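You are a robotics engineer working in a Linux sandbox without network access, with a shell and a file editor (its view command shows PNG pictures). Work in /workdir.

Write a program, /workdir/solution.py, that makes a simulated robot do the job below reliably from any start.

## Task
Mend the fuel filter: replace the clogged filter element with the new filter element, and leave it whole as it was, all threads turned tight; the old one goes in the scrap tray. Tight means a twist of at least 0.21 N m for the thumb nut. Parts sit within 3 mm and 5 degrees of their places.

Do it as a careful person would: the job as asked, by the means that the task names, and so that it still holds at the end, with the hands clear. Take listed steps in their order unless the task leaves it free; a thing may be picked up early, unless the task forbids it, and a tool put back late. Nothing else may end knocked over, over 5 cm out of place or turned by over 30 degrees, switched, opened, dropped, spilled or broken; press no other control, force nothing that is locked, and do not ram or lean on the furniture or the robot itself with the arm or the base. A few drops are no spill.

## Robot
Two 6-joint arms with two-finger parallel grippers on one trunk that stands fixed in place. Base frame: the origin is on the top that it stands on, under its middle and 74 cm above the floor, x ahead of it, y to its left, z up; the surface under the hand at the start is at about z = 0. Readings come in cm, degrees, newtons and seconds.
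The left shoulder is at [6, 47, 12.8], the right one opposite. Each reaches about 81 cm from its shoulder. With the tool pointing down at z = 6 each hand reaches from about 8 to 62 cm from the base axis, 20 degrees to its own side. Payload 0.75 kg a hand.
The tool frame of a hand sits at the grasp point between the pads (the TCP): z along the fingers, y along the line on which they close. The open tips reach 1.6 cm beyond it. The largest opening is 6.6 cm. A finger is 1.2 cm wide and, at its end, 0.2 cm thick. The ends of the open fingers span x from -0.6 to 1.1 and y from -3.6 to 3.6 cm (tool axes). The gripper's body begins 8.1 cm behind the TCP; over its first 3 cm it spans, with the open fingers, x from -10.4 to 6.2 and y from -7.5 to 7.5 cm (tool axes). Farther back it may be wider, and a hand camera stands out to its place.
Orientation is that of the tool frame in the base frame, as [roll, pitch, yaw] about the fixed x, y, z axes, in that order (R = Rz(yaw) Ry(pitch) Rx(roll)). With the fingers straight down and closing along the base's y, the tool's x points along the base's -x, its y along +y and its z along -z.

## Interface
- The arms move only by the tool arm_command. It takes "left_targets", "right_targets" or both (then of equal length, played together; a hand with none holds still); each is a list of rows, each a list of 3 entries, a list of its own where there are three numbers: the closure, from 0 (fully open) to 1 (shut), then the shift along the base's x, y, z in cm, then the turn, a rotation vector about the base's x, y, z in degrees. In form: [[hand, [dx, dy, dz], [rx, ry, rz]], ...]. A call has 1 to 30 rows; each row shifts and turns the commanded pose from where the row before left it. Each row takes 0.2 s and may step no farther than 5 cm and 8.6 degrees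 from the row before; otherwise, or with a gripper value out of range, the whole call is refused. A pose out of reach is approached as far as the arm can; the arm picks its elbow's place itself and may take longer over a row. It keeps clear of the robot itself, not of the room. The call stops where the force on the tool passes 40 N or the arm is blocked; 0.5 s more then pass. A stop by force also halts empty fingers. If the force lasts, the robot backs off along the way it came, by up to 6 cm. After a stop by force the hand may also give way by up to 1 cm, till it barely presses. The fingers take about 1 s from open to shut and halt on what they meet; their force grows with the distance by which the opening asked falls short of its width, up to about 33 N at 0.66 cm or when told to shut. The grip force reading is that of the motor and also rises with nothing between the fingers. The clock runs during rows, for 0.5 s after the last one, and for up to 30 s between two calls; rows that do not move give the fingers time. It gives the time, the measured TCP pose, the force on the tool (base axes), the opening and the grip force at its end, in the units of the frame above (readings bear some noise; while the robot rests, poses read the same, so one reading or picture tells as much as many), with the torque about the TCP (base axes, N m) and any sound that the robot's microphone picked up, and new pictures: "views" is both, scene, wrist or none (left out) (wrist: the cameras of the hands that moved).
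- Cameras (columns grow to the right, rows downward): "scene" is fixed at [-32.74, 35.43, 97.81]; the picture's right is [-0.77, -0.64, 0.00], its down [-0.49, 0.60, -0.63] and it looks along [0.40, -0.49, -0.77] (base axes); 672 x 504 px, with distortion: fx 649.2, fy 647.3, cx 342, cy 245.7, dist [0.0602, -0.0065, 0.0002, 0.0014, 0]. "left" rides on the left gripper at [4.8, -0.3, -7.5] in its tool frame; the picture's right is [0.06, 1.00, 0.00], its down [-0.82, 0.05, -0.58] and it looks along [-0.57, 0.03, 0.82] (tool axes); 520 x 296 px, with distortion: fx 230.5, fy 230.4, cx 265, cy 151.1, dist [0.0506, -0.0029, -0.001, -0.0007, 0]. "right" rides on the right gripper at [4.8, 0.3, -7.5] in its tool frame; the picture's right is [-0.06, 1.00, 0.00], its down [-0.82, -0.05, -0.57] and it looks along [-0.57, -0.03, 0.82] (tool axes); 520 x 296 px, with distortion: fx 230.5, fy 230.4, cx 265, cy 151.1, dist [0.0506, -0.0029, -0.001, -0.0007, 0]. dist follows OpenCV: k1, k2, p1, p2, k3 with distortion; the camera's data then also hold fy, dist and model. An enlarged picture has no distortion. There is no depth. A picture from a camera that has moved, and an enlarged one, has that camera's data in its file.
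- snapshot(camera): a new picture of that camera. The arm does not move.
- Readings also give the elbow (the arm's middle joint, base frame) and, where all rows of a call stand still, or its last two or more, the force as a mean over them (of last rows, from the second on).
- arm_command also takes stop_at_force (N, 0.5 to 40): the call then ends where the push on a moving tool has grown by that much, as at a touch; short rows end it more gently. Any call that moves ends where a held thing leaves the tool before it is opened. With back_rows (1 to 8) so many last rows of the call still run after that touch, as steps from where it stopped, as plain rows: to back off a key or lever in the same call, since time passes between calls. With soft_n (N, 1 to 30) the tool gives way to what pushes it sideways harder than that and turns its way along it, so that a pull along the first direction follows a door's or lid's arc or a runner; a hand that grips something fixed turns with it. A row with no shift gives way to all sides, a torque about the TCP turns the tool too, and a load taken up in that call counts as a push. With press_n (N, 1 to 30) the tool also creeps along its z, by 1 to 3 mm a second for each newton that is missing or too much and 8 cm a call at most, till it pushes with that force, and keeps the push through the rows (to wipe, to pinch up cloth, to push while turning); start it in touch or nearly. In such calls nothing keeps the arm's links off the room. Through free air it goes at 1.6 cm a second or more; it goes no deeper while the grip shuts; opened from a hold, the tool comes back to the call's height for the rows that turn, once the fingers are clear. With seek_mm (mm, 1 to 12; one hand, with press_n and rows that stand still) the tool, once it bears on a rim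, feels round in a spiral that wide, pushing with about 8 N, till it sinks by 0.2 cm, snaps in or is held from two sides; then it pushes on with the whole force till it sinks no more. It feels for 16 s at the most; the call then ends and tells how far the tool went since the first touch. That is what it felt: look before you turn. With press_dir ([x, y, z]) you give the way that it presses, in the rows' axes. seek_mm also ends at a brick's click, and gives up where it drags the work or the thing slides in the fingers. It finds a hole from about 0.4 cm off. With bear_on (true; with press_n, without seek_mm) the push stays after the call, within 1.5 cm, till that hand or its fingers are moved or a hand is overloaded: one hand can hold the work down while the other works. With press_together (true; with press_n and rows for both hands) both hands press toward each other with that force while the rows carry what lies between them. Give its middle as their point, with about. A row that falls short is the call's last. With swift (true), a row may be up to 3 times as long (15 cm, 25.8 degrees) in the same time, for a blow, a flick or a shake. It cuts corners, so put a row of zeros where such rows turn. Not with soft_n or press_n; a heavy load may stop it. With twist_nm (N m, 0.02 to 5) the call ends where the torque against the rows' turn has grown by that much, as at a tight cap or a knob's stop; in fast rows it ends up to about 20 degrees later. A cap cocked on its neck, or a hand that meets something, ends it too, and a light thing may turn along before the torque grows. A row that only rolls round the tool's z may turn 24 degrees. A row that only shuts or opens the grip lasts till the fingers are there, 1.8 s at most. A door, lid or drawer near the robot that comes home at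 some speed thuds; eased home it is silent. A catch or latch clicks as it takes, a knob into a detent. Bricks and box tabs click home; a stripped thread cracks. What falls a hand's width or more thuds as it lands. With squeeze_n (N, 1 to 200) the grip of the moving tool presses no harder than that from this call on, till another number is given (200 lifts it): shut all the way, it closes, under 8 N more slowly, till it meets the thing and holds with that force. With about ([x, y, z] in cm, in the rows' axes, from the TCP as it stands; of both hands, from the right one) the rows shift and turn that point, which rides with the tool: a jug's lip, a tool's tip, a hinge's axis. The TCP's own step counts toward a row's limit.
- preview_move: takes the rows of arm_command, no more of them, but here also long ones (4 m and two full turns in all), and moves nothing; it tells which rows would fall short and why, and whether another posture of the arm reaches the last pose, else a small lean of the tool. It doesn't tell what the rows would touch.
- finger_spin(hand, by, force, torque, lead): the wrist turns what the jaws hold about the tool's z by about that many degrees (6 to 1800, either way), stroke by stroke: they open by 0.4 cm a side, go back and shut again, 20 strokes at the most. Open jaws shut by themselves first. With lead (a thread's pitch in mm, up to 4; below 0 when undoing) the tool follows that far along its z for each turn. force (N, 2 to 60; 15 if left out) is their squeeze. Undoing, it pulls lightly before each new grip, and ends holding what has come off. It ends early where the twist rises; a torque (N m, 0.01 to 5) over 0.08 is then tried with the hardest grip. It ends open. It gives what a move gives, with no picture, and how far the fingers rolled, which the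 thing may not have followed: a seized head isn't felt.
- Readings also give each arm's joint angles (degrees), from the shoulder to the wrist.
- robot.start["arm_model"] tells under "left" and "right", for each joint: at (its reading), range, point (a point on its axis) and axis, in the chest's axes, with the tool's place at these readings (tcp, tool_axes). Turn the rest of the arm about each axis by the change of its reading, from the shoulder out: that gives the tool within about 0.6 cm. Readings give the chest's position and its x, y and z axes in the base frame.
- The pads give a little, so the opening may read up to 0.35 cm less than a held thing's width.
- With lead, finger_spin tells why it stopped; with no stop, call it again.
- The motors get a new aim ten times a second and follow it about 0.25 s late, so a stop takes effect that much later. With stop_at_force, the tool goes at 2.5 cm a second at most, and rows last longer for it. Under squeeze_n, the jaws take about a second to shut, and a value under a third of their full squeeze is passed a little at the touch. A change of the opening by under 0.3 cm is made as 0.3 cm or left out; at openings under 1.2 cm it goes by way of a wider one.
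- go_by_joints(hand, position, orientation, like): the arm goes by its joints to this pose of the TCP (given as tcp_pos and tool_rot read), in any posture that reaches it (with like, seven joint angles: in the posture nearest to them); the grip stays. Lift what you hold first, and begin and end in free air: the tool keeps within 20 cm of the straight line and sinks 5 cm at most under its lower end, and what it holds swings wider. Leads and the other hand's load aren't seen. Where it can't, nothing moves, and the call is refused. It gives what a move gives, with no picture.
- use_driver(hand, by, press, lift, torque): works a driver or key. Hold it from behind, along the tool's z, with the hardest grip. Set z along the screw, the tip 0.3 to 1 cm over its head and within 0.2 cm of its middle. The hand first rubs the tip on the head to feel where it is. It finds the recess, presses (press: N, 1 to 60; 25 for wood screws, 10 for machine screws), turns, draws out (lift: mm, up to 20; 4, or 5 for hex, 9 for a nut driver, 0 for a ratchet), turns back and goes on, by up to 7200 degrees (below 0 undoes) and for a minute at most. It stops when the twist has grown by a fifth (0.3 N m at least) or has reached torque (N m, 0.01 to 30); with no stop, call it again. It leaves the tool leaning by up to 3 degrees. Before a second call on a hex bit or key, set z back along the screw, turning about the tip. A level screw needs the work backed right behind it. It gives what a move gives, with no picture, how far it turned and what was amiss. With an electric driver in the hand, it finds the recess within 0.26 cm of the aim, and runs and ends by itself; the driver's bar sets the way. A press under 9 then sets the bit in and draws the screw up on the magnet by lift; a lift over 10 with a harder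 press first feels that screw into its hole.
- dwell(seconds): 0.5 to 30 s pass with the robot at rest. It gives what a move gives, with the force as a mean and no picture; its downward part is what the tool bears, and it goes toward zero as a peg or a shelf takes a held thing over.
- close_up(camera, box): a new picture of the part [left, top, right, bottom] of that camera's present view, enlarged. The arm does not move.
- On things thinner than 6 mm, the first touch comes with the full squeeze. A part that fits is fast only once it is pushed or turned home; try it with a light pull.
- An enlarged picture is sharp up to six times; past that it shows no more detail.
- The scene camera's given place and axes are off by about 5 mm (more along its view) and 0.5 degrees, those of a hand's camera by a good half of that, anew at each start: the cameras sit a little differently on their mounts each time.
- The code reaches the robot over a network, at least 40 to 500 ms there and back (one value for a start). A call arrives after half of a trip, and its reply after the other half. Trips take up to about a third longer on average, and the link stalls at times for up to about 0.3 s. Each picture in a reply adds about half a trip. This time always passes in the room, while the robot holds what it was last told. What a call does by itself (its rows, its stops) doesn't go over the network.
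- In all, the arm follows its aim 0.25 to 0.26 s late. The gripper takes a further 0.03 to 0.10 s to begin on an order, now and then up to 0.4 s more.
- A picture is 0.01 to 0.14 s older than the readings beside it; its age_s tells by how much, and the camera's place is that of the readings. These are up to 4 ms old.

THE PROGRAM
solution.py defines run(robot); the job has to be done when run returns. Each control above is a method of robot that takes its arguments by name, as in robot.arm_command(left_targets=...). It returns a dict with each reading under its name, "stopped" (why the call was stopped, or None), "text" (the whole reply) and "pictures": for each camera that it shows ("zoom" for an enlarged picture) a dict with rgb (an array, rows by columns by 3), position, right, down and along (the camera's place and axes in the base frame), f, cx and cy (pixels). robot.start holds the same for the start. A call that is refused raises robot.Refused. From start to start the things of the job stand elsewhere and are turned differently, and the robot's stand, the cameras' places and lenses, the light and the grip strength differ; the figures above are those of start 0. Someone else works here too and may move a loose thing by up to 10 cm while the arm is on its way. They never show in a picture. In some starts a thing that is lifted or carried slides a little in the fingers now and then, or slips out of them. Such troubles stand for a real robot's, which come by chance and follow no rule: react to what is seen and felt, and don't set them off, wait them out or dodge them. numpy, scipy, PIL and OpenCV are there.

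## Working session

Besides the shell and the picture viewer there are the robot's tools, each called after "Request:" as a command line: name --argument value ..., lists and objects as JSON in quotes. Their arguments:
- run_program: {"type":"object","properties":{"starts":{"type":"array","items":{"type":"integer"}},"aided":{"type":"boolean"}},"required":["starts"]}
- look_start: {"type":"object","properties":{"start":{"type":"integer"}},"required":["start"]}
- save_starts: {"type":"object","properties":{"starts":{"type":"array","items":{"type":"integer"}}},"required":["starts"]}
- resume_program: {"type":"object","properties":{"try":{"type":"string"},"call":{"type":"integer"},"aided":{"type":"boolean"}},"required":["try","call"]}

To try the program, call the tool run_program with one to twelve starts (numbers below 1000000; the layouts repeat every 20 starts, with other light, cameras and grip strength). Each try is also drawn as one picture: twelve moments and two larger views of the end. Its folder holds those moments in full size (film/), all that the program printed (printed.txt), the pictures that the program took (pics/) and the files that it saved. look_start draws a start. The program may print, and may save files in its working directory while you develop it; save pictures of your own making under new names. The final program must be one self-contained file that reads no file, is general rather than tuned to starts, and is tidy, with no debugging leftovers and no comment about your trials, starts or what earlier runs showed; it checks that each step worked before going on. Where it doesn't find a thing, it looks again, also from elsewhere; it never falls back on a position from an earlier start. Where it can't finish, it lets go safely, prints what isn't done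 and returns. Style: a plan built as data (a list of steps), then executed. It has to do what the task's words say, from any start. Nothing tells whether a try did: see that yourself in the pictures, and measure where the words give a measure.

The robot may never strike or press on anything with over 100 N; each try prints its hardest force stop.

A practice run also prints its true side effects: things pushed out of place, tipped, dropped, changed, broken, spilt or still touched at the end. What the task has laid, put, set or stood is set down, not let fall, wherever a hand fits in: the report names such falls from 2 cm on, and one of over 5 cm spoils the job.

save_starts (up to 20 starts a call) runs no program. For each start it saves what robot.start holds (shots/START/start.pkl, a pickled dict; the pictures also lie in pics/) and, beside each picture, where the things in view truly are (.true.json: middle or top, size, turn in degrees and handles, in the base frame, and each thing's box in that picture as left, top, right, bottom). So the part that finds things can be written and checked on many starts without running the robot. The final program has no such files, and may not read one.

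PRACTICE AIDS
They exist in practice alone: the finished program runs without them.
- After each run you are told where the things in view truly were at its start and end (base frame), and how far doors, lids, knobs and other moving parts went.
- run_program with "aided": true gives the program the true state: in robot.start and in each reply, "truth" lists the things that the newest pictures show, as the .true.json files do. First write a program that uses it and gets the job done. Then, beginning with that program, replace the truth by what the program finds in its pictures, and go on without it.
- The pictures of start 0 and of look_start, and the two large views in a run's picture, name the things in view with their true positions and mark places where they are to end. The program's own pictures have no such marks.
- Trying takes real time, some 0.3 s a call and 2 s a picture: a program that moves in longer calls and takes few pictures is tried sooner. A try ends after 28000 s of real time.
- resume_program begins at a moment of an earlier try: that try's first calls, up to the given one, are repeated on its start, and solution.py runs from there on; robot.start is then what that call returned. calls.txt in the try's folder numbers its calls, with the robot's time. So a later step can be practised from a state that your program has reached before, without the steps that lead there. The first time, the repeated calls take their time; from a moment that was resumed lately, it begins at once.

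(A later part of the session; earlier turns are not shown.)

```bash
cd /workdir; cat src/10_head.py src/20_shapes.py src/40_arm.py
```

```text
"""Replace the element of a fuel filter: nut off, cover off, elements swapped, cover on, nut tight.

Lengths are in cm and angles in degrees. Poses are 4 x 4 matrices in the base frame.
"""
from collections import namedtuple
from itertools import product

import cv2
import numpy as np
from numpy.linalg import inv, norm
from scipy.ndimage import maximum_filter1d
from scipy.optimize import least_squares
from scipy.sparse.csgraph import dijkstra
from scipy.spatial.transform import Rotation


class Trouble(Exception):
    """A step did not work out, but may be tried again."""


# ---------------------------------------------------------------- geometry

UP = np.array([0.0, 0.0, 1.0])


def unit(v):
    return v / (norm(v, axis=-1, keepdims=True) + 1e-12)


def frame(rotation=None, place=(0, 0, 0)):
    pose = np.eye(4)
    pose[:3, 3] = place
    if rotation is not None:
        pose[:3, :3] = rotation
    return pose


def shift(x=0.0, y=0.0, z=0.0):
    return frame(place=(x, y, z))


def turn(x=0.0, y=0.0, z=0.0):
    return frame(cv2.Rodrigues(np.radians(np.array([x, y, z], float)))[0])


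def from_vector(v):
    """The pose with this shift and rotation vector."""
    return shift(*v[:3]) @ turn(*v[3:])


def to_vector(pose):
    return np.r_[pose[:3, 3], Rotation.from_matrix(pose[:3, :3]).as_rotvec(degrees=True)]


def change(a, b):
    """The shift and the turn, both in base axes, that lead from pose a to pose b."""
    return to_vector(frame(b[:3, :3] @ a[:3, :3].T, b[:3, 3] - a[:3, 3]))


def changed(pose, v):
    return frame(turn(*v[3:])[:3, :3] @ pose[:3, :3], pose[:3, 3] + v[:3])


def apply(pose, points):
    return np.asarray(points, float) @ pose[:3, :3].T + pose[:3, 3]


def axes_frame(axes, place):
    u, _, vt = np.linalg.svd(np.array(axes, float).T)
    return frame(u @ vt, place)


def bearing(v):
    return np.degrees(np.arctan2(v[1], v[0]))


def heading(angle):
    return np.array([np.cos(np.radians(angle)), np.sin(np.radians(angle)), 0.0])


def wrap(angle):
    return (angle + 180) % 360 - 180


def lean(pose):
    """The angle between the pose's z and the upright."""
    return np.degrees(np.arccos(np.clip(pose[2, 2], -1, 1)))


def swing(a, b):
    """The least rotation that takes direction a to direction b."""
    return frame(Rotation.align_vectors([b], [a])[0].as_matrix())


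def straight(corners, pace):
    """Poses along straight lines through the corners, the first left out, at most pace cm or 7 degrees apart."""
    poses = []
    for a, b in zip(corners, corners[1:]):
        step = change(a, b)
        count = int(max(norm(step[:3]) / pace, norm(step[3:]) / 7)) + 1
        poses += [changed(a, step * (k + 1) / count) for k in range(count)]
    return poses


def apart(a, b):
    """The level distance between two poses."""
    return norm(a[:2, 3] - b[:2, 3])


def yaw_of(pose):
    """The bearing square to the pose's y: for a hand, the way that its camera looks."""
    return bearing(pose[:2, 1]) - 90


def hand_pose(place, yaw, tilt=0.0):
    """Fingers down, the camera looking toward yaw, the tips raised that way by tilt."""
    return shift(*place) @ turn(z=yaw) @ turn(y=180 - tilt)


# ---------------------------------------------------------------- shapes

# What an edge looks like, going from inside a shape to outside it.
DARK, BRASS, BRIGHT, EITHER = range(4)
# An edge point is a row: place (3), tangent (3), outward direction (3), tone.


class Lathe:
    """A turned shape. Its profile runs from the top's middle outward and down.

    Each corner is (radius, height, tone of the outline from there on, tone of the ring there).
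    A face seen at a slant whose sine is under gloss mirrors the room, and so is outside the outline.
    """

    def __init__(self, *corners, gloss=0.0):
        self.corners, self.gloss = np.array([corner[:2] for corner in corners], float), gloss
        self.outlines = [corner[2] for corner in corners]
        self.rings = [corner[3] if len(corner) > 3 else None for corner in corners]
        self.sides = np.diff(self.corners, axis=0)
        self.normals = unit(np.c_[-self.sides[:, 1], self.sides[:, 0]])
        self.radius, self.height = self.corners.max(0)

    @staticmethod
    def spun(profile, angles):
        """(radial, axial) pairs as vectors at these angles round the axis."""
        profile = np.broadcast_to(profile, (len(angles), 2))
        return np.c_[profile[:, 0] * np.cos(angles), profile[:, 0] * np.sin(angles), profile[:, 1]]

    def edges(self, eye):
        rows = []
        for k in range(1, len(self.sides)):
            count = max(20, int(38 * np.sqrt(self.corners[k, 0])))
            angles = (np.arange(count) + 0.5) * 2 * np.pi / count
            points = self.spun(self.corners[k], angles)
            before, after = ((unit(eye - points) * self.spun(normal, angles)).sum(1) > self.gloss
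                             for normal in self.normals[k - 1:k + 1])
            if self.rings[k] is not None:
                tone, shown = self.rings[k], before | after
                outward = -unit(np.where(after[:, None], self.sides[k], self.sides[k - 1]))
            elif self.outlines[k] is not None and self.normals[k - 1] @ self.sides[k] < 0:
                tone, shown, outward = self.outlines[k], before != after, self.normals[k - 1] + self.normals[k]
            else:
                continue
            tangents = self.spun((1, 0), angles + np.pi / 2)
            rows.append(np.c_[points, tangents, self.spun(outward, angles), np.full(count, tone)][shown])
        for corner, side, normal, tone in zip(self.corners, self.sides, self.normals, self.outlines):
            if tone is None or normal[0] < 0.3 or norm(side) < 0.25:
                continue
            depth = self.gloss / 2 * norm(eye - (0, 0, corner[1])) - normal[1] * (eye[2] - corner[1])
            graze = (corner[0] + depth / normal[0]) / (norm(eye[:2]) + 1e-6)
            if abs(graze) < 0.97:
                count = max(1, int(norm(side) / 0.35))
                along = corner + np.outer((np.arange(count) + 0.5) / count, side)
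                for sign in (1, -1):
                    angles = np.full(count, np.arctan2(eye[1], eye[0]) + sign * np.arccos(graze))
                    rows.append(np.c_[self.spun(along, angles), self.spun(unit(side), angles),
                                      self.spun(normal, angles), np.full(count, tone)])
        return np.vstack(rows)

    def hides(self, eye, points):
        length = norm(eye - points, axis=1)
        (x, y, z), (dx, dy, dz) = points.T, unit(eye - points).T
        hidden = np.zeros(len(points), bool)
        for (r0, z0), (r1, z1) in zip(self.corners[:-1], self.corners[1:]):
            if z0 == z1:
                t = (z0 - z) / (dz + 1e-12)
                radius = np.hypot(x + t * dx, y + t * dy)
                hidden |= (t > 0.06) & (t < length) & (radius >= min(r0, r1)) & (radius <= max(r0, r1))
                continue
            slope = (r1 - r0) / (z1 - z0)
            radius = r0 + slope * (z - z0)
            a = dx * dx + dy * dy - (slope * dz) ** 2 + 1e-12
            b = x * dx + y * dy - radius * slope * dz
            square = b * b - a * (x * x + y * y - radius * radius)
            for sign in (1, -1):
                t = (-b + sign * np.sqrt(np.maximum(square, 0))) / a
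                within = (z + t * dz >= min(z0, z1)) & (z + t * dz <= max(z0, z1))
                hidden |= (square > 1e-6) & (t > 0.06) & (t < length) & within
        return hidden


class Flat:
    """A shape given by fixed edges, which hides nothing."""

    def __init__(self, edges):
        self.rows = np.vstack(edges)

    def edges(self, eye):
        return self.rows

    def hides(self, eye, points):
        return np.zeros(len(points), bool)


def straight_edge(a, b, outward, tone, count):
    a, b = np.array(a, float), np.array(b, float)
    points = a + np.outer(np.linspace(0.08, 0.9, count), b - a)
    return np.c_[points, np.tile(np.r_[unit(b - a), outward, tone], (count, 1))]


class Plate(Flat):
    """The filter's black foot with its four bright bolts."""

    HALF = np.array([6.53, 5.03])

    def __init__(self):
        angles = np.arange(12) * np.pi / 6
        outward, tangents = Lathe.spun((1, 0), angles), Lathe.spun((1, 0), angles + np.pi / 2)
        super().__init__([np.c_[(5.45 * a, 3.95 * b, 0.82) + 0.447 * outward, tangents, outward, np.full(12, BRIGHT)]
                          for a in (1, -1) for b in (1, -1)])

    def edges(self, eye):
        rows = [self.rows]
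        for outward in np.array([[1, 0], [0, 1], [-1, 0], [0, -1]]):
            middle, half = outward * self.HALF, outward[::-1] * self.HALF
            z = 0.0 if (eye[:2] - middle) @ outward > 0 else 0.62
            rows.append(straight_edge([*(middle - half), z], [*(middle + half), z], [*outward, 0], DARK, 20))
        return np.vstack(rows)


def finger_edges(width):
    """The outline of both fingertips in the tool frame, as the hand's camera sees it."""
    lines = [((0.6, 0.0, 1.577), (-0.205, 0.0, 1.568), (0, -1, 1)),
             ((-0.205, 0.0, 1.568), (-1.147, 0.265, -0.944), (-1, -1, 0)),
             ((0.808, 0.018, 1.576), (1.219, 0.916, -0.443), (1, 0, 1))]
    gap = np.array([0, width / 2, 0])
    return Flat([straight_edge((a + gap) * side, (b + gap) * side, outward * side, DARK, 14)
                 for a, b, outward in lines for side in np.array([[1, 1, 1], [1, -1, 1]])])


def element(pleats, caps):
    """pleats is the tone of their outline, and caps that of the end caps against them."""
    return Lathe((0.9, 0, None), (0.9, 8.2, None, BRIGHT), (2.62, 8.2, DARK), (2.7, 8.12, DARK), (2.7, 7.9, caps),
                 (2.6, 7.9, pleats), (2.6, 0.3, None), (2.7, 0.3, caps), (2.7, 0.08, DARK), (2.62, 0, DARK),
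                 (0.9, 0, None, DARK), (0.9, 8.2, None))


NUT = Lathe((0.425, 0, None), (0.425, 1.8, None, BRASS), (1.526, 1.8, BRASS), (1.606, 1.72, BRASS),
            (1.606, 0.66, BRASS), (1.526, 0.58, BRASS), (1.0, 0.58, BRASS), (1.0, 0, BRASS, EITHER),
            (0.425, 0, None, DARK), (0.425, 1.8, None))
COVER = Lathe((0.6, 3.6, None), (0.6, 5.72, None), (0.68, 5.8, None, EITHER), (1.5, 5.8, DARK), (1.6, 5.7, DARK),
              (1.6, 4.02, None), (3.55, 4.02, DARK), (3.7, 3.87, DARK), (3.7, 0, DARK), (3.38, 0, None, DARK),
              (3.38, 3.6, None), (0.6, 3.6, None), gloss=0.2)
NEW_ELEMENT, OLD_ELEMENT = element(BRASS, DARK), element(DARK, EITHER)
BOWL = Lathe((0, 13.9, None), (0.4, 13.9, None), (0.4, 12.2, None), (0.52, 12.2, None), (0.52, 1.8, None),
             (3.05, 1.8, None), (3.05, 7.45, None, BRIGHT), (3.25, 7.45, None), (3.25, 6.7, None),
             (3.83, 6.7, EITHER), (3.83, 1.1, None, DARK), (3.84, 0.65, None), (0, 0.65, None))
PLATE = Plate()

# One finger's bulk in the tool frame, y counted from its pad.
FINGER = np.array([(x * half, y, z) for half, thick, z in ((0.7, 0.25, 1.7), (1.4, 1.2, -1.0), (1.9, 3.2, -4.0))
                   for x in (1, -1) for y in (-0.05, thick)])
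# The bulk behind the fingers: the rail with the camera on its near side, the bracket on its far side, the wrist.
PALM = np.array([(x, y, z) for x in (-2.5, 0, 2.5, 6.5) for y in np.linspace(-7.5, 7.5, 7) for z in (-7, -11)] +
                [(x, y, z) for x in (-10.4, -7.8, -5.2) for y in (-3, 0, 3) for z in (-8.1, -11)] +
                [(x, y, z) for x in (-4, 4) for y in (-4, 0, 4) for z in (-11, -15, -19, -23)])
OPEN_WIDTH = 6.6


def hand_bulk(opening):
    return np.vstack([PALM] + [(FINGER + (0, opening / 2, 0)) * (1, side, 1) for side in (1, -1)])


HAND = hand_bulk(OPEN_WIDTH)


# ---------------------------------------------------------------- arms

JOINTS = [0, 1, 3, 4, 5, 6]
LEAST_BEND = 10.0  # the wrist is kept from lining up with the forearm
STILL = np.array([0.06, 0.12, 0.15, 0.12, 0.15, 0.2])


class Arm:
    """One arm, driven in true poses.

    Its joints read off by `offsets`, and friction keeps each `slack` behind its aim.
    Both are learnt while it works.
    """

    def __init__(self, link, side):
        self.link, self.side = link, side
        start = link.reply
        model = start["arm_model"][side]
        chest = axes_frame(start["chest axes"], start["chest position"])
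        self.zero = np.array(model["at"])[JOINTS]
        self.limits = np.array(model["range"])[JOINTS]
        self.limits[4, 0] = LEAST_BEND
        self.points = apply(chest, model["point"])[JOINTS]
        self.axes = unit(np.array(model["axis"])[JOINTS] @ chest[:3, :3].T)
        self.home = chest @ axes_frame(model["tool_axes"], model["tcp"])
        self.shoulder = self.points[1]
        self.wrist = apply(inv(self.home), self.points[4])
        self.span = norm(self.points[2] - self.shoulder) + norm(self.points[4] - self.points[2])
        self.roll_sign = np.sign(self.axes[5] @ self.home[:3, 2])
        self.offsets = np.zeros(6)
        self.slack = np.array([0.25, 0.7, 0.6, 0.2, 0.15, 0.3])
        self.way, self.bias = np.zeros(6), np.zeros(6)
        self.goal, self.moved = self.joints(), np.zeros(6, bool)
        self.mount = inv(self.reading()) @ given_pose(link.robot.start["pictures"][side])
        self.aim = self.holding(self.joints())
        self.closure, self.emptied, self.hemmed_in = 0.0, False, False

    def value(self, name):
        return np.array(self.link.reply[f"{self.side}_{name}"])

    def reading(self):
        rotation = Rotation.from_euler("xyz", self.value("tool_rot"), degrees=True)
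        return frame(rotation.as_matrix(), self.value("tcp_pos"))

    def joints(self):
        """The joint readings, refined by the finer reading of the tool's place."""
        joints = self.value("joint angles")[JOINTS]
        pose, jacobian = self.chain(joints)
        weights = np.array([10, 10, 10, 1, 1, 1])
        rows = np.r_[jacobian * weights[:, None], np.eye(6)]
        errors = np.r_[change(pose, self.reading()) * weights, np.zeros(6)]
        return joints + np.linalg.lstsq(rows, errors, rcond=None)[0]

    def chain(self, joints):
        """The tool's pose and the arm's Jacobian at these joint angles."""
        pose, axes, points = np.eye(4), [], []
        for axis, point, angle in zip(self.axes, self.points, joints - self.zero):
            axes.append(pose[:3, :3] @ axis)
            points.append(apply(pose, point))
            rotation = cv2.Rodrigues(axis * np.radians(angle))[0]
            pose = pose @ frame(rotation, point - rotation @ point)
        pose = pose @ self.home
        levers = np.radians(np.cross(axes, pose[:3, 3] - np.array(points)))
        return pose, np.c_[levers, axes].T

    def pose(self):
        return self.chain(self.joints() + self.offsets)[0]

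    def holding(self, joints):
        """The command under which the arm, sagging at shoulder and elbow, rests at these readings."""
        reach = norm(apply(self.chain(joints)[0], self.wrist)[:2] - self.shoulder[:2])
        return self.chain(joints - np.array([0, 0.034 * reach - 0.55, 0.7, 0, 0, 0]))[0]

    def facing(self, place):
        return bearing(np.asarray(place)[:2] - self.shoulder[:2])

    def rolled(self):
        """The wrist's roll about the tool's z."""
        return self.joints()[5] * self.roll_sign

    def spare(self, pose):
        """How much farther than to this pose the arm could stretch."""
        return self.span - norm(apply(pose, self.wrist) - self.shoulder)

    def leeway(self, joints):
        """How far the joints are from their limits."""
        return min((joints - self.limits[:, 0]).min(), (self.limits[:, 1] - joints).min())

    def solve(self, pose, near=None):
        """The joint readings at a pose, elbow up, or just short of it at full stretch; None if out of reach."""
        wrist, short = apply(pose, self.wrist), max(0.0, 0.8 - self.spare(pose))
        if short > 2:
            return None
        pose = shift(*short * unit(self.shoulder - wrist)) @ pose
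        joints = near
        if near is None:
            waist = wrap(self.facing(wrist) - self.facing(self.points[4])) * self.axes[0, 2]
            joints = np.array([self.zero[0] + waist, 15, 70, 0, 80, 0])
            joints[5] = to_vector(inv(self.chain(joints)[0]) @ pose)[5] * self.roll_sign
        for _ in range(25):
            reached, jacobian = self.chain(joints + self.offsets)
            error = change(reached, pose)
            if norm(error) < 0.01:
                joints = wrap(joints) if near is None else joints
                return joints if self.leeway(joints) > 2 else None
            step = np.linalg.lstsq(jacobian, error, rcond=None)[0]
            joints = joints + step * min(1.0, 30 / abs(step).max())
        return None

    def play(self, aims, **options):
        """Command these poses, one a row. True if the arm went through all of them."""
        rows = []
        for aim in aims:
            step = change(self.aim, aim)
            count = int(max(norm(step[:3]) / 4.9, norm(step[3:]) / 8.4)) + 1
            rows += [[self.closure, (step[:3] / count).tolist(), (step[3:] / count).tolist()]] * count
            self.aim = aim
        return self.send(rows, **options)

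    def send(self, rows, **options):
        for first in range(0, len(rows), 30):
            targets = {f"{self.side}_targets": rows[first:first + 30]}
            reply = self.link.call("arm_command", **targets, **options)
            self.emptied, self.hemmed_in = "left the tool" in str(reply["stopped"]), "robot's body" in reply["text"]
            if reply["stopped"] or "out of reach" in reply["text"]:
                self.aim = self.holding(self.joints())
                return False
        return True

    def follow(self, poses, **options):
        """Go through these poses, each joint's aim leading it by its slack. True if the arm went through."""
        aims, last = [], self.joints()
        self.goal, self.moved = last, np.zeros(6, bool)
        for pose in poses:
            self.goal = self.solve(pose, self.goal)
            if self.goal is None:
                raise Trouble(f"the {self.side} arm cannot reach {pose[:3, 3].round(1)}")
            moving = abs(self.goal - last) > STILL
            self.way = np.where(moving, np.sign(self.goal - last), self.way)
            last, self.moved = np.where(moving, self.goal, last), self.moved | moving
            aims.append(self.holding(self.goal + self.bias + self.way * self.slack))
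        return self.play(aims, **options)

    def learn(self):
        """After a short move through free air, correct slack and bias by where the joints came to rest."""
        error = np.clip(self.joints() - self.goal, -0.5, 0.5)
        self.slack = np.clip(self.slack - 0.3 * error * self.way * self.moved, 0.05, 1.5)
        self.bias = np.clip(self.bias - 0.3 * error, -0.8, 0.8)

    def relax(self):
        """Stop pushing."""
        self.way = np.zeros(6)
        self.play([self.holding(self.joints() + self.bias)])

    def trim(self):
        """In free air, rock the joints ever less, so that they come to rest on their aim."""
        centre = self.joints() + self.bias
        pose, jacobian = self.chain(centre)
        way = np.sign(np.linalg.solve(jacobian, np.r_[0, 0, 0, heading(self.facing(pose[:3, 3]) + 45)]))
        sizes = [1.0, 1.0, -1.0, -1.0, 0.8, 0.8, -0.65, -0.65, 0.5, 0.5, -0.4, -0.4, 0.2, 0.0]
        through = self.play([self.holding(centre + size * way * (1.6 * self.slack + 0.3)) for size in sizes])
        self.aim, self.way, self.bias = self.holding(self.joints()), np.zeros(6), np.zeros(6)
        return through

    def between(self, start, goal):
        """Poses on the way that the joints take from start to goal."""
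        first, last = self.solve(start, self.joints()), self.solve(goal)
        if first is None or last is None:
            raise Trouble(f"the {self.side} arm cannot reach {goal[:3, 3].round(1)}")
        count = int((abs(last - first) / (3, 3, 4, 6, 6, 7)).max()) + 2
        return [self.chain(joints + self.offsets)[0] for joints in np.linspace(first, last, count)]

    def swung(self, pose, ahead, up):
        """The pose, moved about this far ahead and up by waist and shoulder alone."""
        lever = pose[:3, 3] - self.shoulder
        rise = np.cross(heading(self.facing(apply(pose, self.wrist))), UP) * up / max(norm(lever[:2]), 15)
        sweep = -UP * np.sign(lever[1]) * ahead / max(abs(lever[1]), 15)
        rotation = turn(*np.degrees(sweep)) @ turn(*np.degrees(rise))
        return shift(*self.shoulder) @ rotation @ shift(*-self.shoulder) @ pose

    def grip(self, width):
        """Set the fingers to this opening; 0 shuts them. Returns the opening that they end at."""
        self.closure = float(np.clip(1 - width / OPEN_WIDTH, 0, 1))
        self.play([self.aim] * 2)
        return float(self.value("width"))

    def roll(self, angle, pace=23.0, rest=0, **options):
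        """Roll about the tool's own axis, then stand still for some rows. True if the arm went through."""
        count = int(abs(angle) / pace) + 1
        rows = [[self.closure, [0, 0, 0], (self.aim[:3, 2] * angle / count).tolist()]] * count
        self.aim = self.aim @ turn(z=angle)
        return self.send(rows + [[self.closure, [0, 0, 0], [0, 0, 0]]] * rest, **options)
```

```bash
cd /workdir; cat src/50_bench.py src/60_hand.py
```

```text
# ---------------------------------------------------------------- the things of the job

ON_FILTER, LOOSE, IN_HAND, LOST = range(4)
STUD_TOP, PLATE_TOP, TRAY_FLOOR = 13.9, 0.62, 0.4
TRAY_HALF = np.array([7.3, 6.3])
CRUISE = 10.0  # nothing passes over the table lower than this
BOARD, WALL = 14.0, 39.0  # this far behind the filter, the instruction board or the wall may be met
POLE = 4.5  # the hands keep this far from the axis of the robot's pole
PINCH = 1.2  # where the pads bear, along the tool's z

# hold is the part's pose in the tool frame, and tilt the angle between the hand and the part's axis: None if askew.
Grip = namedtuple("Grip", "hold width tilt opening", defaults=[OPEN_WIDTH])


def grips(height, width, tilts, aside=0.0):
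    """The ways to pinch a part at a height. A slanting fingertip is drawn back, so that it reaches no deeper."""
    return [Grip(inv(hand_pose((0, aside, height + 0.38 * np.sin(np.radians(2 * abs(tilt)))), 0, tilt) @
                     shift(z=-PINCH)), width, tilt) for tilt in tilts]


class Part:
    """A loose part. Its pose is that of its foot, which rests at the height seat when on the filter.

    leans are the angles at which it can rest on the table, and perches the heights at which the filter can catch it.
    makeshifts are grips that serve only to get it out of a tight corner.
    """

    def __init__(self, name, shape, pieces, seat, leans, perches, grips, makeshifts=()):
        self.name, self.shape, self.pieces, self.seat = name, shape, pieces, seat
        self.leans, self.perches, self.grips, self.makeshifts = leans, perches, grips, makeshifts
        self.state, self.pose, self.reversible = ON_FILTER, None, 180 not in leans
        self.play = 1.3 if shape is NUT else 0.5  # how far over its seat it is still on the filter
        self.centre = shift(z=shape.height / 2)
        self.upright = next(grip for grip in grips if grip.tilt == 0)

    def bulk(self, margin=0.0):
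        radius, height = self.shape.radius + margin, self.shape.height + margin
        return np.vstack([drum(radius, -margin, height), drum(radius / 2, -margin, height)])

    def middle(self, pose):
        return (pose @ self.centre)[:3, 3]

    def pivot(self, pose):
        """The base's axes at the part's middle, in the part's frame."""
        return inv(pose) @ shift(*self.middle(pose))

    def alike(self, pose, yaws):
        """Poses in which the part looks the same: end for end, or spun about its axis, to these yaws if it stands."""
        axis = pose[:3, 2]
        if abs(axis[2]) > 0.85:
            ways = [heading(yaw) for yaw in yaws]
        else:
            ways = [side * UP + slope * np.cross(axis, UP) for side in (1, -1) for slope in (0, 0.25, -0.25, 0.5, -0.5)]
        return np.array([frame(np.c_[np.cross(y, z), y, z], self.middle(pose)) @ inv(self.centre)
                         for z in ([axis, -axis] if self.reversible else [axis]) for y in unit(np.cross(z, ways))])

    def postures(self, lean, step):
        """The part at rest at this lean, its middle over the origin, turned round in steps."""
        pose = turn(y=lean) @ inv(self.centre)
        radii, heights = self.shape.corners.T
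        pose = shift(z=-apply(pose, np.c_[radii, 0 * radii, heights])[:, 2].min()) @ pose
        return [turn(z=yaw) @ pose for yaw in range(0, 180 if self.reversible else 360, step if lean % 180 else 360)]

    def rests(self, step):
        return [pose for lean in self.leans for pose in self.postures(lean, step)]


def make_parts():
    slants = range(-70, 71, 10)
    by_wall = [grip for side in (1, -1) for grip in grips(1.2, 0.4, (-160, -150, -140, 140, 150, 160, 180), 3.5 * side)]
    by_rim = grips(1.05, 3.1, range(-170, 181, 10))
    by_faces = [Grip(shift(z=PINCH) @ turn(x=side) @ turn(z=90) @ shift(z=-0.9), 1.75, 90) for side in (90, -90)]
    askew = [Grip(shift(z=PINCH) @ inv(hand_pose((0, 0, 0), yaw, tilt)) @ turn(x=90) @ shift(z=-0.9), 1.75, None)
             for yaw in range(0, 360, 15) for tilt in range(-30, 51, 10)]
    parts = {"nut": Part("thumb nut", NUT, NUT_PIECES, 12.6, (0, 90, 180), (13.2, 10.8), by_rim + by_faces,
                         [grip._replace(opening=4.8) for grip in by_rim + askew]),
             "cover": Part("cover", COVER, COVER_PIECES, 6.8, (0, 90, 139.4, 180), (6.8, 10.3),
                           grips(4.75, 3.1, slants) + by_wall),
             "old": Part("clogged element", OLD_ELEMENT, OLD_PIECES, 1.8, (0, 90), (1.8, 7.45),
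                         grips(6.8, 5.3, range(-90, 91, 10))),
             "new": Part("new element", NEW_ELEMENT, NEW_PIECES, 1.8, (0, 90), (1.8, 7.45),
                         grips(6.8, 5.3, range(-90, 91, 10)))}
    parts["new"].state = LOST
    return parts


TRAY_WALL = Part("tray's wall", Lathe((0, 3.5, None), (0.3, 3.5, None), (0.3, 0, None)), [], 0, [0], [],
                 grips(2.7, 0.2, range(-40, 41, 20)))


class Bench:
    """What is known of the table and of the things on it. The scene camera's gaze tells its front from its back."""

    def __init__(self, gaze):
        self.table, self.parts = Table(), make_parts()
        self.rear = -1 if gaze[0] < -0.1 else 1
        self.filter, self.tray, self.tray_home = None, None, None
        self.fixtures = [(0.0, 0.0, POLE, 8.0)]

    def fitted(self, but=None):
        """The filter as it stands: its shapes, each at its height."""
        return [(PLATE, 0), (BOWL, 0)] + [(part.shape, part.seat) for part in self.parts.values()
                                          if part.state == ON_FILTER and part is not but]

    def pieces(self):
        """The coloured pieces of all that is known, a little enlarged."""
        pieces = [(drum(radius + 1, 0, height) + (x, y, 0), BLACK) for x, y, radius, height in self.fixtures]
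        pieces += [(apply(self.filter, points), colour) for points, colour in
                   ((block(6.8, 5.3, 0, 0.6), BLACK), (drum(4.1, 0, 7.5), BLACK), (block(7.2, 1.1, 2, 4.5), YELLOW))]
        for part in self.parts.values():
            if part.state in (ON_FILTER, LOOSE):
                pose = part.pose if part.state == LOOSE else self.filter @ shift(z=part.seat)
                pieces += [(apply(pose, part.bulk(0.5)), colour) for _, colour in part.pieces]
        return pieces

    def behind(self, points):
        """How far points lie behind the filter."""
        return self.rear * (np.asarray(points)[..., 0] - self.filter[0, 3])

    def on_filter(self, place):
        return apart(place, self.filter) < 4.5 and place[2, 3] > 1.5

    def in_tray(self, point, margin=0.0):
        return self.tray is not None and (abs(apply(inv(self.tray), point)[:2]) < TRAY_HALF - margin).all()

    def floor(self, point):
        """The height of what lies under a point."""
        on_plate = (abs(apply(inv(self.filter), point)[:2]) < PLATE.HALF).all()
        return PLATE_TOP if on_plate else TRAY_FLOOR if self.in_tray(point) else 0.0

    def obstacles(self, but=None, with_filter=True):
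        """Upright cylinders round all that is known: x, y, radius, height."""
        rows = list(self.fixtures)
        if self.filter is not None and with_filter:
            rows += [(*self.filter[:2, 3], *size) for size in ((3.9, 10.9), (1.7, 14.4))]
            rows += [(*apply(self.filter, (x, 0, 0))[:2], 1.0, 4.5) for x in (-6, -4.5, 4.5, 6)]
        if self.tray is not None:
            wall = np.array([(a, b) for side in (1, -1) for along in np.linspace(-1, 1, 11)
                             for a, b in ((side, along), (along, side))]) * TRAY_HALF
            rows += [(*apply(self.tray, (x, y, 0))[:2], 0.5, 3.5) for x, y in wall]
        for part in self.parts.values():
            if part.state == LOOSE and part is not but:
                points = apply(part.pose, part.bulk())
                middle = points.mean(0)[:2]
                rows.append((*middle, norm(points[:, :2] - middle, axis=1).max(), points[:, 2].max()))
        return np.array(rows)

    def rise(self, points):
        """How far the points must rise to pass over everything, the board that leans behind the filter too."""
        rows, floors = self.obstacles(), np.full(len(points), CRUISE)
        if self.filter is not None:
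            floors = np.clip(1.6 * (self.behind(points) - 5), CRUISE, 28)
        near = norm(points[:, None, :2] - rows[:, :2], axis=2) < rows[:, 2] + 1.5
        return max(0.0, (np.maximum(np.where(near, rows[:, 3] + 1.5, 0).max(1), floors) - points[:, 2]).max())

    def risk(self, points):
        """How deep the points may be in unknown things, taken to slope up from the bare table's border."""
        return max(0.0, (1.5 * (2 - self.table.room(points)) - points[:, 2]).max())

    def free_spots(self, count=40, spacing=3.0):
        """Places to set a part down at: on bare table and near the filter, the best first."""
        points, rows, spots = self.table.grid[::3, ::3].reshape(-1, 3), self.obstacles(), []
        room = np.minimum(self.table.room(points),
                          (norm(points[:, None, :2] - rows[:, :2], axis=2) - rows[:, 2] - 1).min(1))
        room = np.minimum(room, norm(points[:, :2] - (-6, 0), axis=1) - 11)
        cost = norm(points - self.filter[:3, 3], axis=1) - 4 * np.minimum(room, 7.5)
        for point in points[room > 4.5][np.argsort(cost[room > 4.5])]:
            if len(spots) < count and not self.in_tray(point) and all(norm(point - spot) > spacing for spot in spots):
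                spots.append(point)
        return [shift(*spot) for spot in spots]


def clearance(points, cylinders):
    """The least distance of the points from upright cylinders; below 0 inside one."""
    beside = norm(points[:, None, :2] - cylinders[:, :2], axis=2) - cylinders[:, 2]
    return np.maximum(beside, points[:, 2:] - cylinders[:, 3]).min()


def off_pole(points):
    """The level offsets of points from the robot's pole, which leans back from the origin."""
    return np.c_[points[:, 0] - 2.7 + 0.37 * np.maximum(points[:, 2], 7), points[:, 1]]


def past_pole(points):
    """How far ahead the points must move to keep clear of the pole."""
    x, y = off_pole(points).T
    return max(0.0, np.where(abs(y) < POLE, np.sqrt(np.maximum(POLE ** 2 - y ** 2, 0)) - x, 0).max())


# ---------------------------------------------------------------- hands

TOUCH = 5.0  # N
EASY, STRETCHED = 2.5, 0.9  # the reach that an arm keeps in hand: as a rule, and over a part as a last resort
Stance = namedtuple("Stance", "effort pose")


def standoff(part, hold):
    """The step back along the tool's z that frees the open fingers from a part."""
    return shift(z=apply(hold, part.bulk())[:, 2].min() - 3.2)


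class Hand:
    """An arm with its camera, and what it holds."""

    def __init__(self, link, side, bench):
        self.bench, self.arm = bench, Arm(link, side)
        self.camera = Camera(link, self.arm)
        self.filter = None  # the filter's pose as this hand has measured it
        self.part, self.grip, self.hold = None, None, None
        bench.fixtures.append((*self.arm.shoulder[:2], 8.0, 14.0))

    # ---- moving

    def check(self, through):
        """Raise if the hand has lost what it held, or was stopped. It backs away from the robot's own body."""
        if self.part and (self.arm.emptied or self.arm.value("width") < self.grip.width - 1):
            raise Trouble(f"the {self.release(LOST).name} slipped out of the fingers")
        if self.arm.hemmed_in:
            self.arm.play([shift(*1.5 * heading(bearing(self.arm.aim[:2, 3]))) @ self.arm.aim @ shift(z=-1.5)])
        if not through:
            raise Trouble(f"the {self.arm.side} arm was stopped")

    def move(self, goal, pace=1.0):
        self.check(self.arm.follow(straight([self.arm.pose(), goal], pace)))

    def settle(self, goal, within=0.05):
        """Creep to a goal close by, in free air."""
        for _ in range(5):
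            error = change(goal, self.arm.pose())
            if norm(error[:2]) < within and abs(error[2]) < 3 * within and norm(error[3:]) < 8 * within:
                return
            self.move(goal, 0.5)
            self.arm.learn()

    def bulk(self):
        return np.vstack([HAND, apply(self.hold, self.part.bulk()) if self.part else FINGER])

    def raised(self, pose):
        """The pose, lifted until the hand and its load pass over everything."""
        return shift(z=self.bench.rise(apply(pose, self.bulk()))) @ pose

    def travel(self, goal):
        """Go to a goal by way of a safe height, and round the pole."""
        start = self.arm.pose()
        first, last = (pose if self.arm.solve(self.raised(pose)) is None else self.raised(pose)
                       for pose in (start, goal))
        way = self.arm.between(first, last)
        for _ in range(2):
            needs = [(past_pole(points), self.bench.rise(points)) for points in (apply(p, self.bulk()) for p in way)]
            way = [self.arm.swung(pose, *need) for pose, need in zip(way, maximum_filter1d(needs, 3, axis=0))]
        self.check(self.arm.follow(straight([start, first], 1.2) + straight([first, *way[1:-1], last], 2.6) +
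                                   straight([last, goal], 1.2) + [goal]))
        for allowed in (1.2, 2.5):
            if norm(change(goal, self.arm.pose()) / (1, 1, 1, 2, 2, 2)) < allowed:
                return
            self.check(self.arm.trim())
            if apart(goal, self.arm.pose()) < 4:
                self.move(goal)
        raise Trouble(f"the {self.arm.side} arm did not get to {goal[:3, 3].round(1)}")

    def park(self):
        goal = hand_pose((*(self.arm.shoulder[:2] + (22, 0)), 32), 0)
        if apart(self.arm.pose(), goal) > 6 or self.arm.pose()[2, 3] < 28:
            self.travel(goal)

    def advance(self, goal, way=-UP, beyond=0.0):
        """Go in small steps along way to goal and on by beyond, until the tool bears on something.

        Returns how far short of the goal it was held up, or None.
        """
        def short():
            return (goal - self.arm.pose())[:3, 3] @ way

        pushes, length = [], short() + beyond
        for left in np.linspace(length, 0, int(abs(length) / 0.4) + 2)[1:]:
            self.check(self.arm.follow([shift(*(beyond - left) * way) @ goal]))
            pushes.append(-self.arm.value("contact_force") @ way)
            if pushes[-1] - np.median(pushes[-6:-1] or pushes) > TOUCH:
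                return short()
            self.arm.learn()
        return short() if short() > 0.7 else None

    # ---- choosing poses

    def reaches(self, pose, spare=EASY, bulk=HAND):
        points = apply(pose, bulk)
        if self.arm.spare(pose) < spare or past_pole(points) or self.bench.behind(points).max() > WALL:
            return False
        joints = self.arm.solve(pose)
        return joints is not None and self.arm.leeway(joints) > 8

    def vantage(self, target, back=9.0, above=18.0, roll=0.0):
        """A pose from which the camera looks down on a point, tilted no more than the reach calls for; or None."""
< truncated lines 294-297 >
..., above), 0))
                if self.reaches(pose):
                    return pose
        return None

    def alike(self, part, place, rolls=range(-135, 136, 15)):
        """The poses of a part at a place, spun about its axis by these rolls of the wrist."""
        return part.alike(place, self.arm.facing(place[:3, 3]) - np.array(rolls))

    def stance(self, part, poses, grip):
        """The handiest tool pose that grips a part so in one of these poses, which are all alike; or None."""
        tools, bulk = poses @ inv(grip.hold), hand_bulk(grip.opening)
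        heights = tools[:, 2, :3] @ bulk.T + tools[:, 2, 3:]
        tools = tools[(tools[:, 2, 2] < -0.47) & (heights[:, :len(PALM)].min(1) > 1.2) & (heights.min(1) > 0.2)]
        tools = [tool for tool in tools if self.arm.spare(tool) > EASY]
        if not tools:
            return None
        facing, on_filter, options = self.arm.facing(poses[0, :3, 3]), self.bench.on_filter(poses[0]), []
        obstacles = self.bench.obstacles(part, not on_filter)
        for tool in tools:
            tilt, roll, points = 180 - lean(tool), abs(wrap(facing - yaw_of(tool))), apply(tool, bulk)
            gap = min(clearance(points, obstacles), norm(off_pole(points), axis=1).min() - POLE - 0.4)
            if gap > -0.5:
                risk = 4 * max(0, 1.5 - gap) + 40 * max(0, -gap) + (0 if on_filter else self.bench.risk(points))
                options.append(Stance(tilt / 10 + (tilt / 25) ** 2 + roll / 40 + risk, tool))
        for spare, (effort, tool) in product((EASY, STRETCHED), sorted(options, key=lambda option: option.effort)):
            lift = self.bench.rise(apply(tool, np.vstack([HAND, apply(grip.hold, part.bulk())])))
            way = tool, shift(z=lift) @ tool, tool @ standoff(part, grip.hold) @ shift(z=-2)
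            if all(self.reaches(pose, spare, bulk) for pose in way):
                return Stance(effort + 12 * (EASY - spare), tool)
        return None

    # ---- looking

    def watch(self, target, *args, **kwargs):
        """Go to a vantage over a point."""
        pose = self.vantage(target, *args, **kwargs)
        if pose is None:
            raise Trouble(f"the {self.arm.side} hand cannot look at {np.round(target)}")
        self.travel(pose)

    def look(self, points=None):
        """A picture, enlarged on the points if any are given, without what the hand holds."""
        view = self.camera.look() if points is None else self.camera.look_at(points)
        if self.part:
            view.blank(apply(self.arm.pose() @ self.hold, self.part.bulk(0.3)))
        return view

    def calibrate(self):
        """Measure the arm's errors and the filter's place, by looking at the filter from several sides."""
        guess, model = self.bench.filter, self.bench.fitted()
        self.arm.grip(OPEN_WIDTH)
        self.watch((guess @ PIVOT)[:3, 3], 9, 17)
        view = self.look()
        tries = [fit(view, model, guess @ turn(z=yaw), (2, 2, 1, 5, 5, 8), PIVOT, search=5, reach=0.8)
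                 for yaw in range(-90, 90, 12)]
        found = max(tries, key=lambda found: found.support * found.count)
        if found.support < 0.45:
            raise Trouble("the filter is not where it seemed to be")
        calibration = Calibration(self.arm, shift(*guess[:3, 3]) @ turn(z=yaw_of(found.pose)))
        calibration.add_filter(view, found)
        for back, above, roll in ((7, 14, 0), (3, 10, 70), (3, 10, -70), (0, 8, 0)):
            self.watch((calibration.filter @ PIVOT)[:3, 3], back, above, roll)
            view = self.look(around(calibration.filter, 6.5, 0, 15))
            found = fit(view, model, calibration.filter, (0.8, 0.8, 0.8, 3, 3, 4), PIVOT, search=1.5, reach=0.5)
            if found.support < 0.45:
                raise Trouble("the filter could not be measured")
            calibration.add_filter(view, found)
            if not roll:
                view = self.camera.look_at(around(self.arm.pose(), 4.5, 0, 1.6), fingers=True)
                found = fit(view, [(finger_edges(self.arm.value("width")), 0)], self.arm.pose(),
                            (0.3, 0.3, 0.3, 0.4, 0.4, 0.4), shift(), search=0.5, reach=0.3)
                if found.support > 0.4:
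                    calibration.add_fingers(view, found)
        self.filter = self.bench.filter = calibration.filter

    def hiders(self, part):
        """The shapes that may hide some of a part, each with its pose."""
        return [(shape, self.filter @ shift(z=z)) for shape, z in self.bench.fitted(but=part)]

    def inspect(self, part, near):
        """Look from three sides for a part near a point, on the filter if the point is. True if it is there."""
        part.state, perched, views = LOST, self.bench.on_filter(shift(*near)), []
        for roll in (80, 0, -80):
            self.watch(near, roll=roll)
            views.append(self.look(apply(shift(*near) @ inv(part.centre), part.bulk(4.5 if perched else 4))))
        if perched:
            guesses = [self.filter @ shift(z=z) for z in part.perches]
        else:
            seen = [match for view in views for match in matches(view, part.pieces, part.rests(45),
                                                                 self.bench.pieces(), near[:2] - 3.3, near[:2] + 3.2)]
            middles = [part.middle(match.pose) for match in distinct(seen)[:2]]
            guesses = [shift(*middle[:2], self.bench.floor(middle)) @ posture
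                       for middle in middles for posture in part.rests(20)]
        found = [judge(views, part, guess, perched, self.hiders(part)) for guess in guesses]
        best = max(found, key=lambda match: match.score, default=Match(0, None))
        if best.score > 0.4:
            off_seat = inv(self.filter @ shift(z=part.seat)) @ best.pose
            on_stud = norm(off_seat[:2, 3]) < 0.7 and -0.5 < off_seat[2, 3] < part.play and lean(off_seat) < 12
            part.state, part.pose = ON_FILTER if on_stud else LOOSE, best.pose
        return best.score > 0.4

    def measure(self, part, doubt):
        """Correct the pose of a part that rests within doubt cm of where it is thought to be. True if it does."""
        view = self.look(apply(part.pose, part.bulk(doubt + 0.7)))
        tries = [fit(view, [(part.shape, 0)], part.pose, (doubt, doubt, 0.2, 1.5, 1.5, 5), part.pivot(part.pose),
                     search=search, others=self.hiders(part)) for search in (doubt / 3, doubt)]
        found = max(tries, key=lambda found: found.support)
        if found.support > 0.38:
            swung = turn(z=change(part.pose, found.pose)[5])
            part.pose = shift(*part.middle(found.pose)) @ swung @ shift(*-part.middle(part.pose)) @ part.pose
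        return found.support > 0.38

    def measure_hold(self):
        """Look how the part sits in the fingers."""
        part, tool = self.part, self.arm.pose()
        view, pads = self.camera.look_at(apply(tool @ self.hold, part.bulk(1.0))), inv(self.hold) @ shift(z=PINCH)
        tries = {swung: fit(view, [(part.shape, 0)], tool @ self.hold @ pads @ turn(y=swung) @ inv(pads),
                            (0.4, 0.1, 0.4, 1.0, 5, 1.0), pads, search=1.0) for swung in (0, -12, 12)}
        found = tries[max(tries, key=lambda swung: tries[swung].support - 0.1 * bool(swung))]
        if found.support > 0.4:
            self.hold = inv(tool) @ found.pose

    def seated(self, part):
        """Look whether a part sits on the filter as it should."""
        top = shift(z=part.shape.height)
        for roll in (0, 60):
            self.watch((self.filter @ PIVOT)[:3, 3], 5, 11, roll)
            view, rest = self.look(around(self.filter, 6, 0, 15)), self.bench.fitted(but=part)
            whole = fit(view, rest, self.filter, (0.3, 0.3, 0.2, 0.4, 0.4, 1), PIVOT, search=0.5,
                        others=[(part.shape, self.filter @ shift(z=part.seat))]).pose
            seat = whole @ shift(z=part.seat)
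            found = fit(view, [(part.shape, 0)], seat, (0.1, 0.1, 0.6, 2, 2, 0.1), top,
                        others=[(shape, whole @ shift(z=z)) for shape, z in rest])
            error = inv(seat @ top) @ found.pose @ top
            if found.support > 0.35 and norm(error[:3, 3]) < 0.3 and lean(error) < 5:
                return True
        return False

    # ---- taking and putting

    def approach(self, part, grip, **choice):
        """Bring the open fingers round a part."""
        self.arm.grip(grip.opening)
        if part.state == ON_FILTER:
            part.pose = self.filter @ shift(z=part.seat)
        stance = self.stance(part, self.alike(part, part.pose, **choice), grip)
        if stance is None:
            raise Trouble(f"the {self.arm.side} hand cannot get at the {part.name}")
        part.pose, back = stance.pose @ grip.hold, standoff(part, grip.hold)

        def aim(doubt):
            if part.state == LOOSE and not self.measure(part, doubt):
                part.state = LOST
                raise Trouble(f"the {part.name} is not where it was")
            return part.pose @ inv(grip.hold)

        self.travel(stance.pose @ back @ shift(z=-2))
        self.check(self.arm.trim())
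        goal = aim(2.5)
        self.move(goal @ back)
        self.settle(goal @ back, 0.1)
        goal = aim(0.8)
        short = self.advance(goal, goal[:3, 2])
        if short is None:
            self.settle(aim(0.6))
        elif short < 0.6:
            self.move(goal @ shift(z=-short - 0.2))
        else:
            tips = apply(self.arm.pose(), [(0, side * (grip.opening / 2 + 0.1), 1.6) for side in (1, -1)])
            self.bench.fixtures += [(x, y, 0.45, z + 0.5) for x, y, z in tips]
            self.move(goal @ back)
            part.state = LOST
            raise Trouble(f"the fingers met something on their way to the {part.name}")

    def shut_on(self, part, grip):
        if not -0.45 < self.arm.grip(0) - grip.width < (2 if grip.tilt is None else 0.45):
            self.arm.grip(grip.opening)
            part.state = LOST
            raise Trouble(f"the fingers did not close on the {part.name} as they should")

    def lift(self, part, grip):
        """Lift the part that the fingers are shut on."""
        self.part, self.grip, self.hold, part.state = part, grip, grip.hold, IN_HAND
        self.move(self.raised(self.arm.pose()), 0.5)

    def take(self, part, grip):
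        self.approach(part, grip)
        self.shut_on(part, grip)
        self.lift(part, grip)

    def offer(self, place, entry, **choice):
        """Bring the held part to entry cm over a place. Returns the tool pose that puts it there."""
        stance = self.stance(self.part, self.alike(self.part, place, **choice), self.grip)
        if stance is None:
            raise Trouble(f"the {self.arm.side} hand cannot bring the {self.part.name} to its place")
        target = stance.pose @ self.grip.hold
        self.travel(shift(z=entry + 1.2) @ target @ inv(self.hold))
        self.check(self.arm.trim())
        self.measure_hold()
        self.settle(shift(z=entry) @ target @ inv(self.hold))
        return target

    def insert(self, target, entry, depth):
        """Lower the held part along the stud until it bears within depth of its target; try aside where it catches."""
        for aside in [(0, 0)] + [size * heading(angle)[:2] for size in (0.17, 0.32) for angle in range(0, 360, 72)]:
            goal = shift(*aside) @ target @ inv(self.hold)
            self.settle(shift(z=entry) @ goal)
            height = self.advance(goal, beyond=1.5)
            if height is not None and height < depth:
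                return
            self.move(shift(z=entry + 0.5) @ goal, 0.5)
            self.measure_hold()
        raise Trouble(f"the {self.part.name} does not go onto the stud")

    def set_down(self, place):
        """Set the held part down at a place."""
        part = self.part
        target = self.offer(place, 4.5 if self.bench.in_tray(place[:3, 3]) else 2.0)
        height = self.advance(target @ inv(self.hold), beyond=1.5)
        if height is not None and height > 0.9:
            self.bench.table.strike_out(place)
            raise Trouble(f"something is in the way where the {part.name} should go")
        self.let_go(LOST if height is None else LOOSE)
        part.pose = shift(*(part.middle(part.pose) - part.middle(target))[:2]) @ target

    def release(self, state):
        """Open the fingers. Returns the part that they held."""
        part, self.part = self.part, None
        part.state, part.pose = state, self.arm.pose() @ self.hold
        self.arm.grip(OPEN_WIDTH)
        return part

    def let_go(self, state):
        """Stop pushing, open the fingers and draw them back from the part."""
        self.arm.relax()
        self.move(self.arm.pose() @ standoff(self.release(state), self.hold), 0.6)

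    def tray_ways(self, goal):
        """The ways to slide the tray to a goal by one of its walls: a stance at each end."""
        walls = [shift(*TRAY_HALF * heading(yaw)[:2]) @ turn(z=yaw + side) @ shift(along)
                 for yaw, side, along in product(range(0, 360, 90), (90, -90), (0, 4, -4))]
        ways = [[self.stance(TRAY_WALL, np.array([place @ wall]), grip) for place in (self.bench.tray, goal)]
                for wall, grip in product(walls, TRAY_WALL.grips)]
        return [way for way in ways if all(way)]

    def slide(self, start, end):
        """Pinch a thin wall at one tool pose, and let go of it at another."""
        back = shift(z=-6)
        self.arm.grip(4.5)
        self.travel(start @ back)
        if self.advance(start, start[:3, 2]) is None:
            self.arm.grip(0)
            self.move(end, 0.5)
            self.arm.relax()
            self.arm.grip(3.0)
        self.move(self.arm.pose() @ back)
        self.arm.grip(OPEN_WIDTH)


def judge(views, part, guess, perched, hiders):
    """Fit a guess at a part's pose to each view. It scores by the edges in the best two, and by how they agree."""
    freedom, search = ((2, 2, 0.05, 8, 8, 1), 3.5) if perched else ((2, 2, 0.05, 2, 2, 15), 2.0)
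    fits = [(fit(view, [(part.shape, 0)], guess, freedom, part.pivot(guess), search, 0.6, hiders), view.eye)
            for view in views]
    fits = sorted(fits, key=lambda pair: -pair[0].support * min(pair[0].count, 30))[:2]
    pose, eyes = fits[0][0].pose, [eye for _, eye in fits]
    across = [np.eye(3) - np.outer(ray, ray) for ray in (unit(part.middle(found.pose) - eye) for found, eye in fits)]
    middle = np.linalg.solve(sum(across) + 1e-3 * np.eye(3),
                             sum(a @ eye for a, eye in zip(across, eyes)) + 1e-3 * part.middle(pose))
    gap, rise = 2 * norm(across[0] @ (middle - eyes[0])), middle[2] - part.middle(guess)[2]
    support = np.mean([found.support for found, _ in fits])
    score = support / (1 + (gap / 1.2) ** 2 + (rise / (2.5 if perched else 1.2)) ** 2)
    return Match(score, shift(*middle - part.middle(pose) - (not perched) * rise * UP) @ pose)
```

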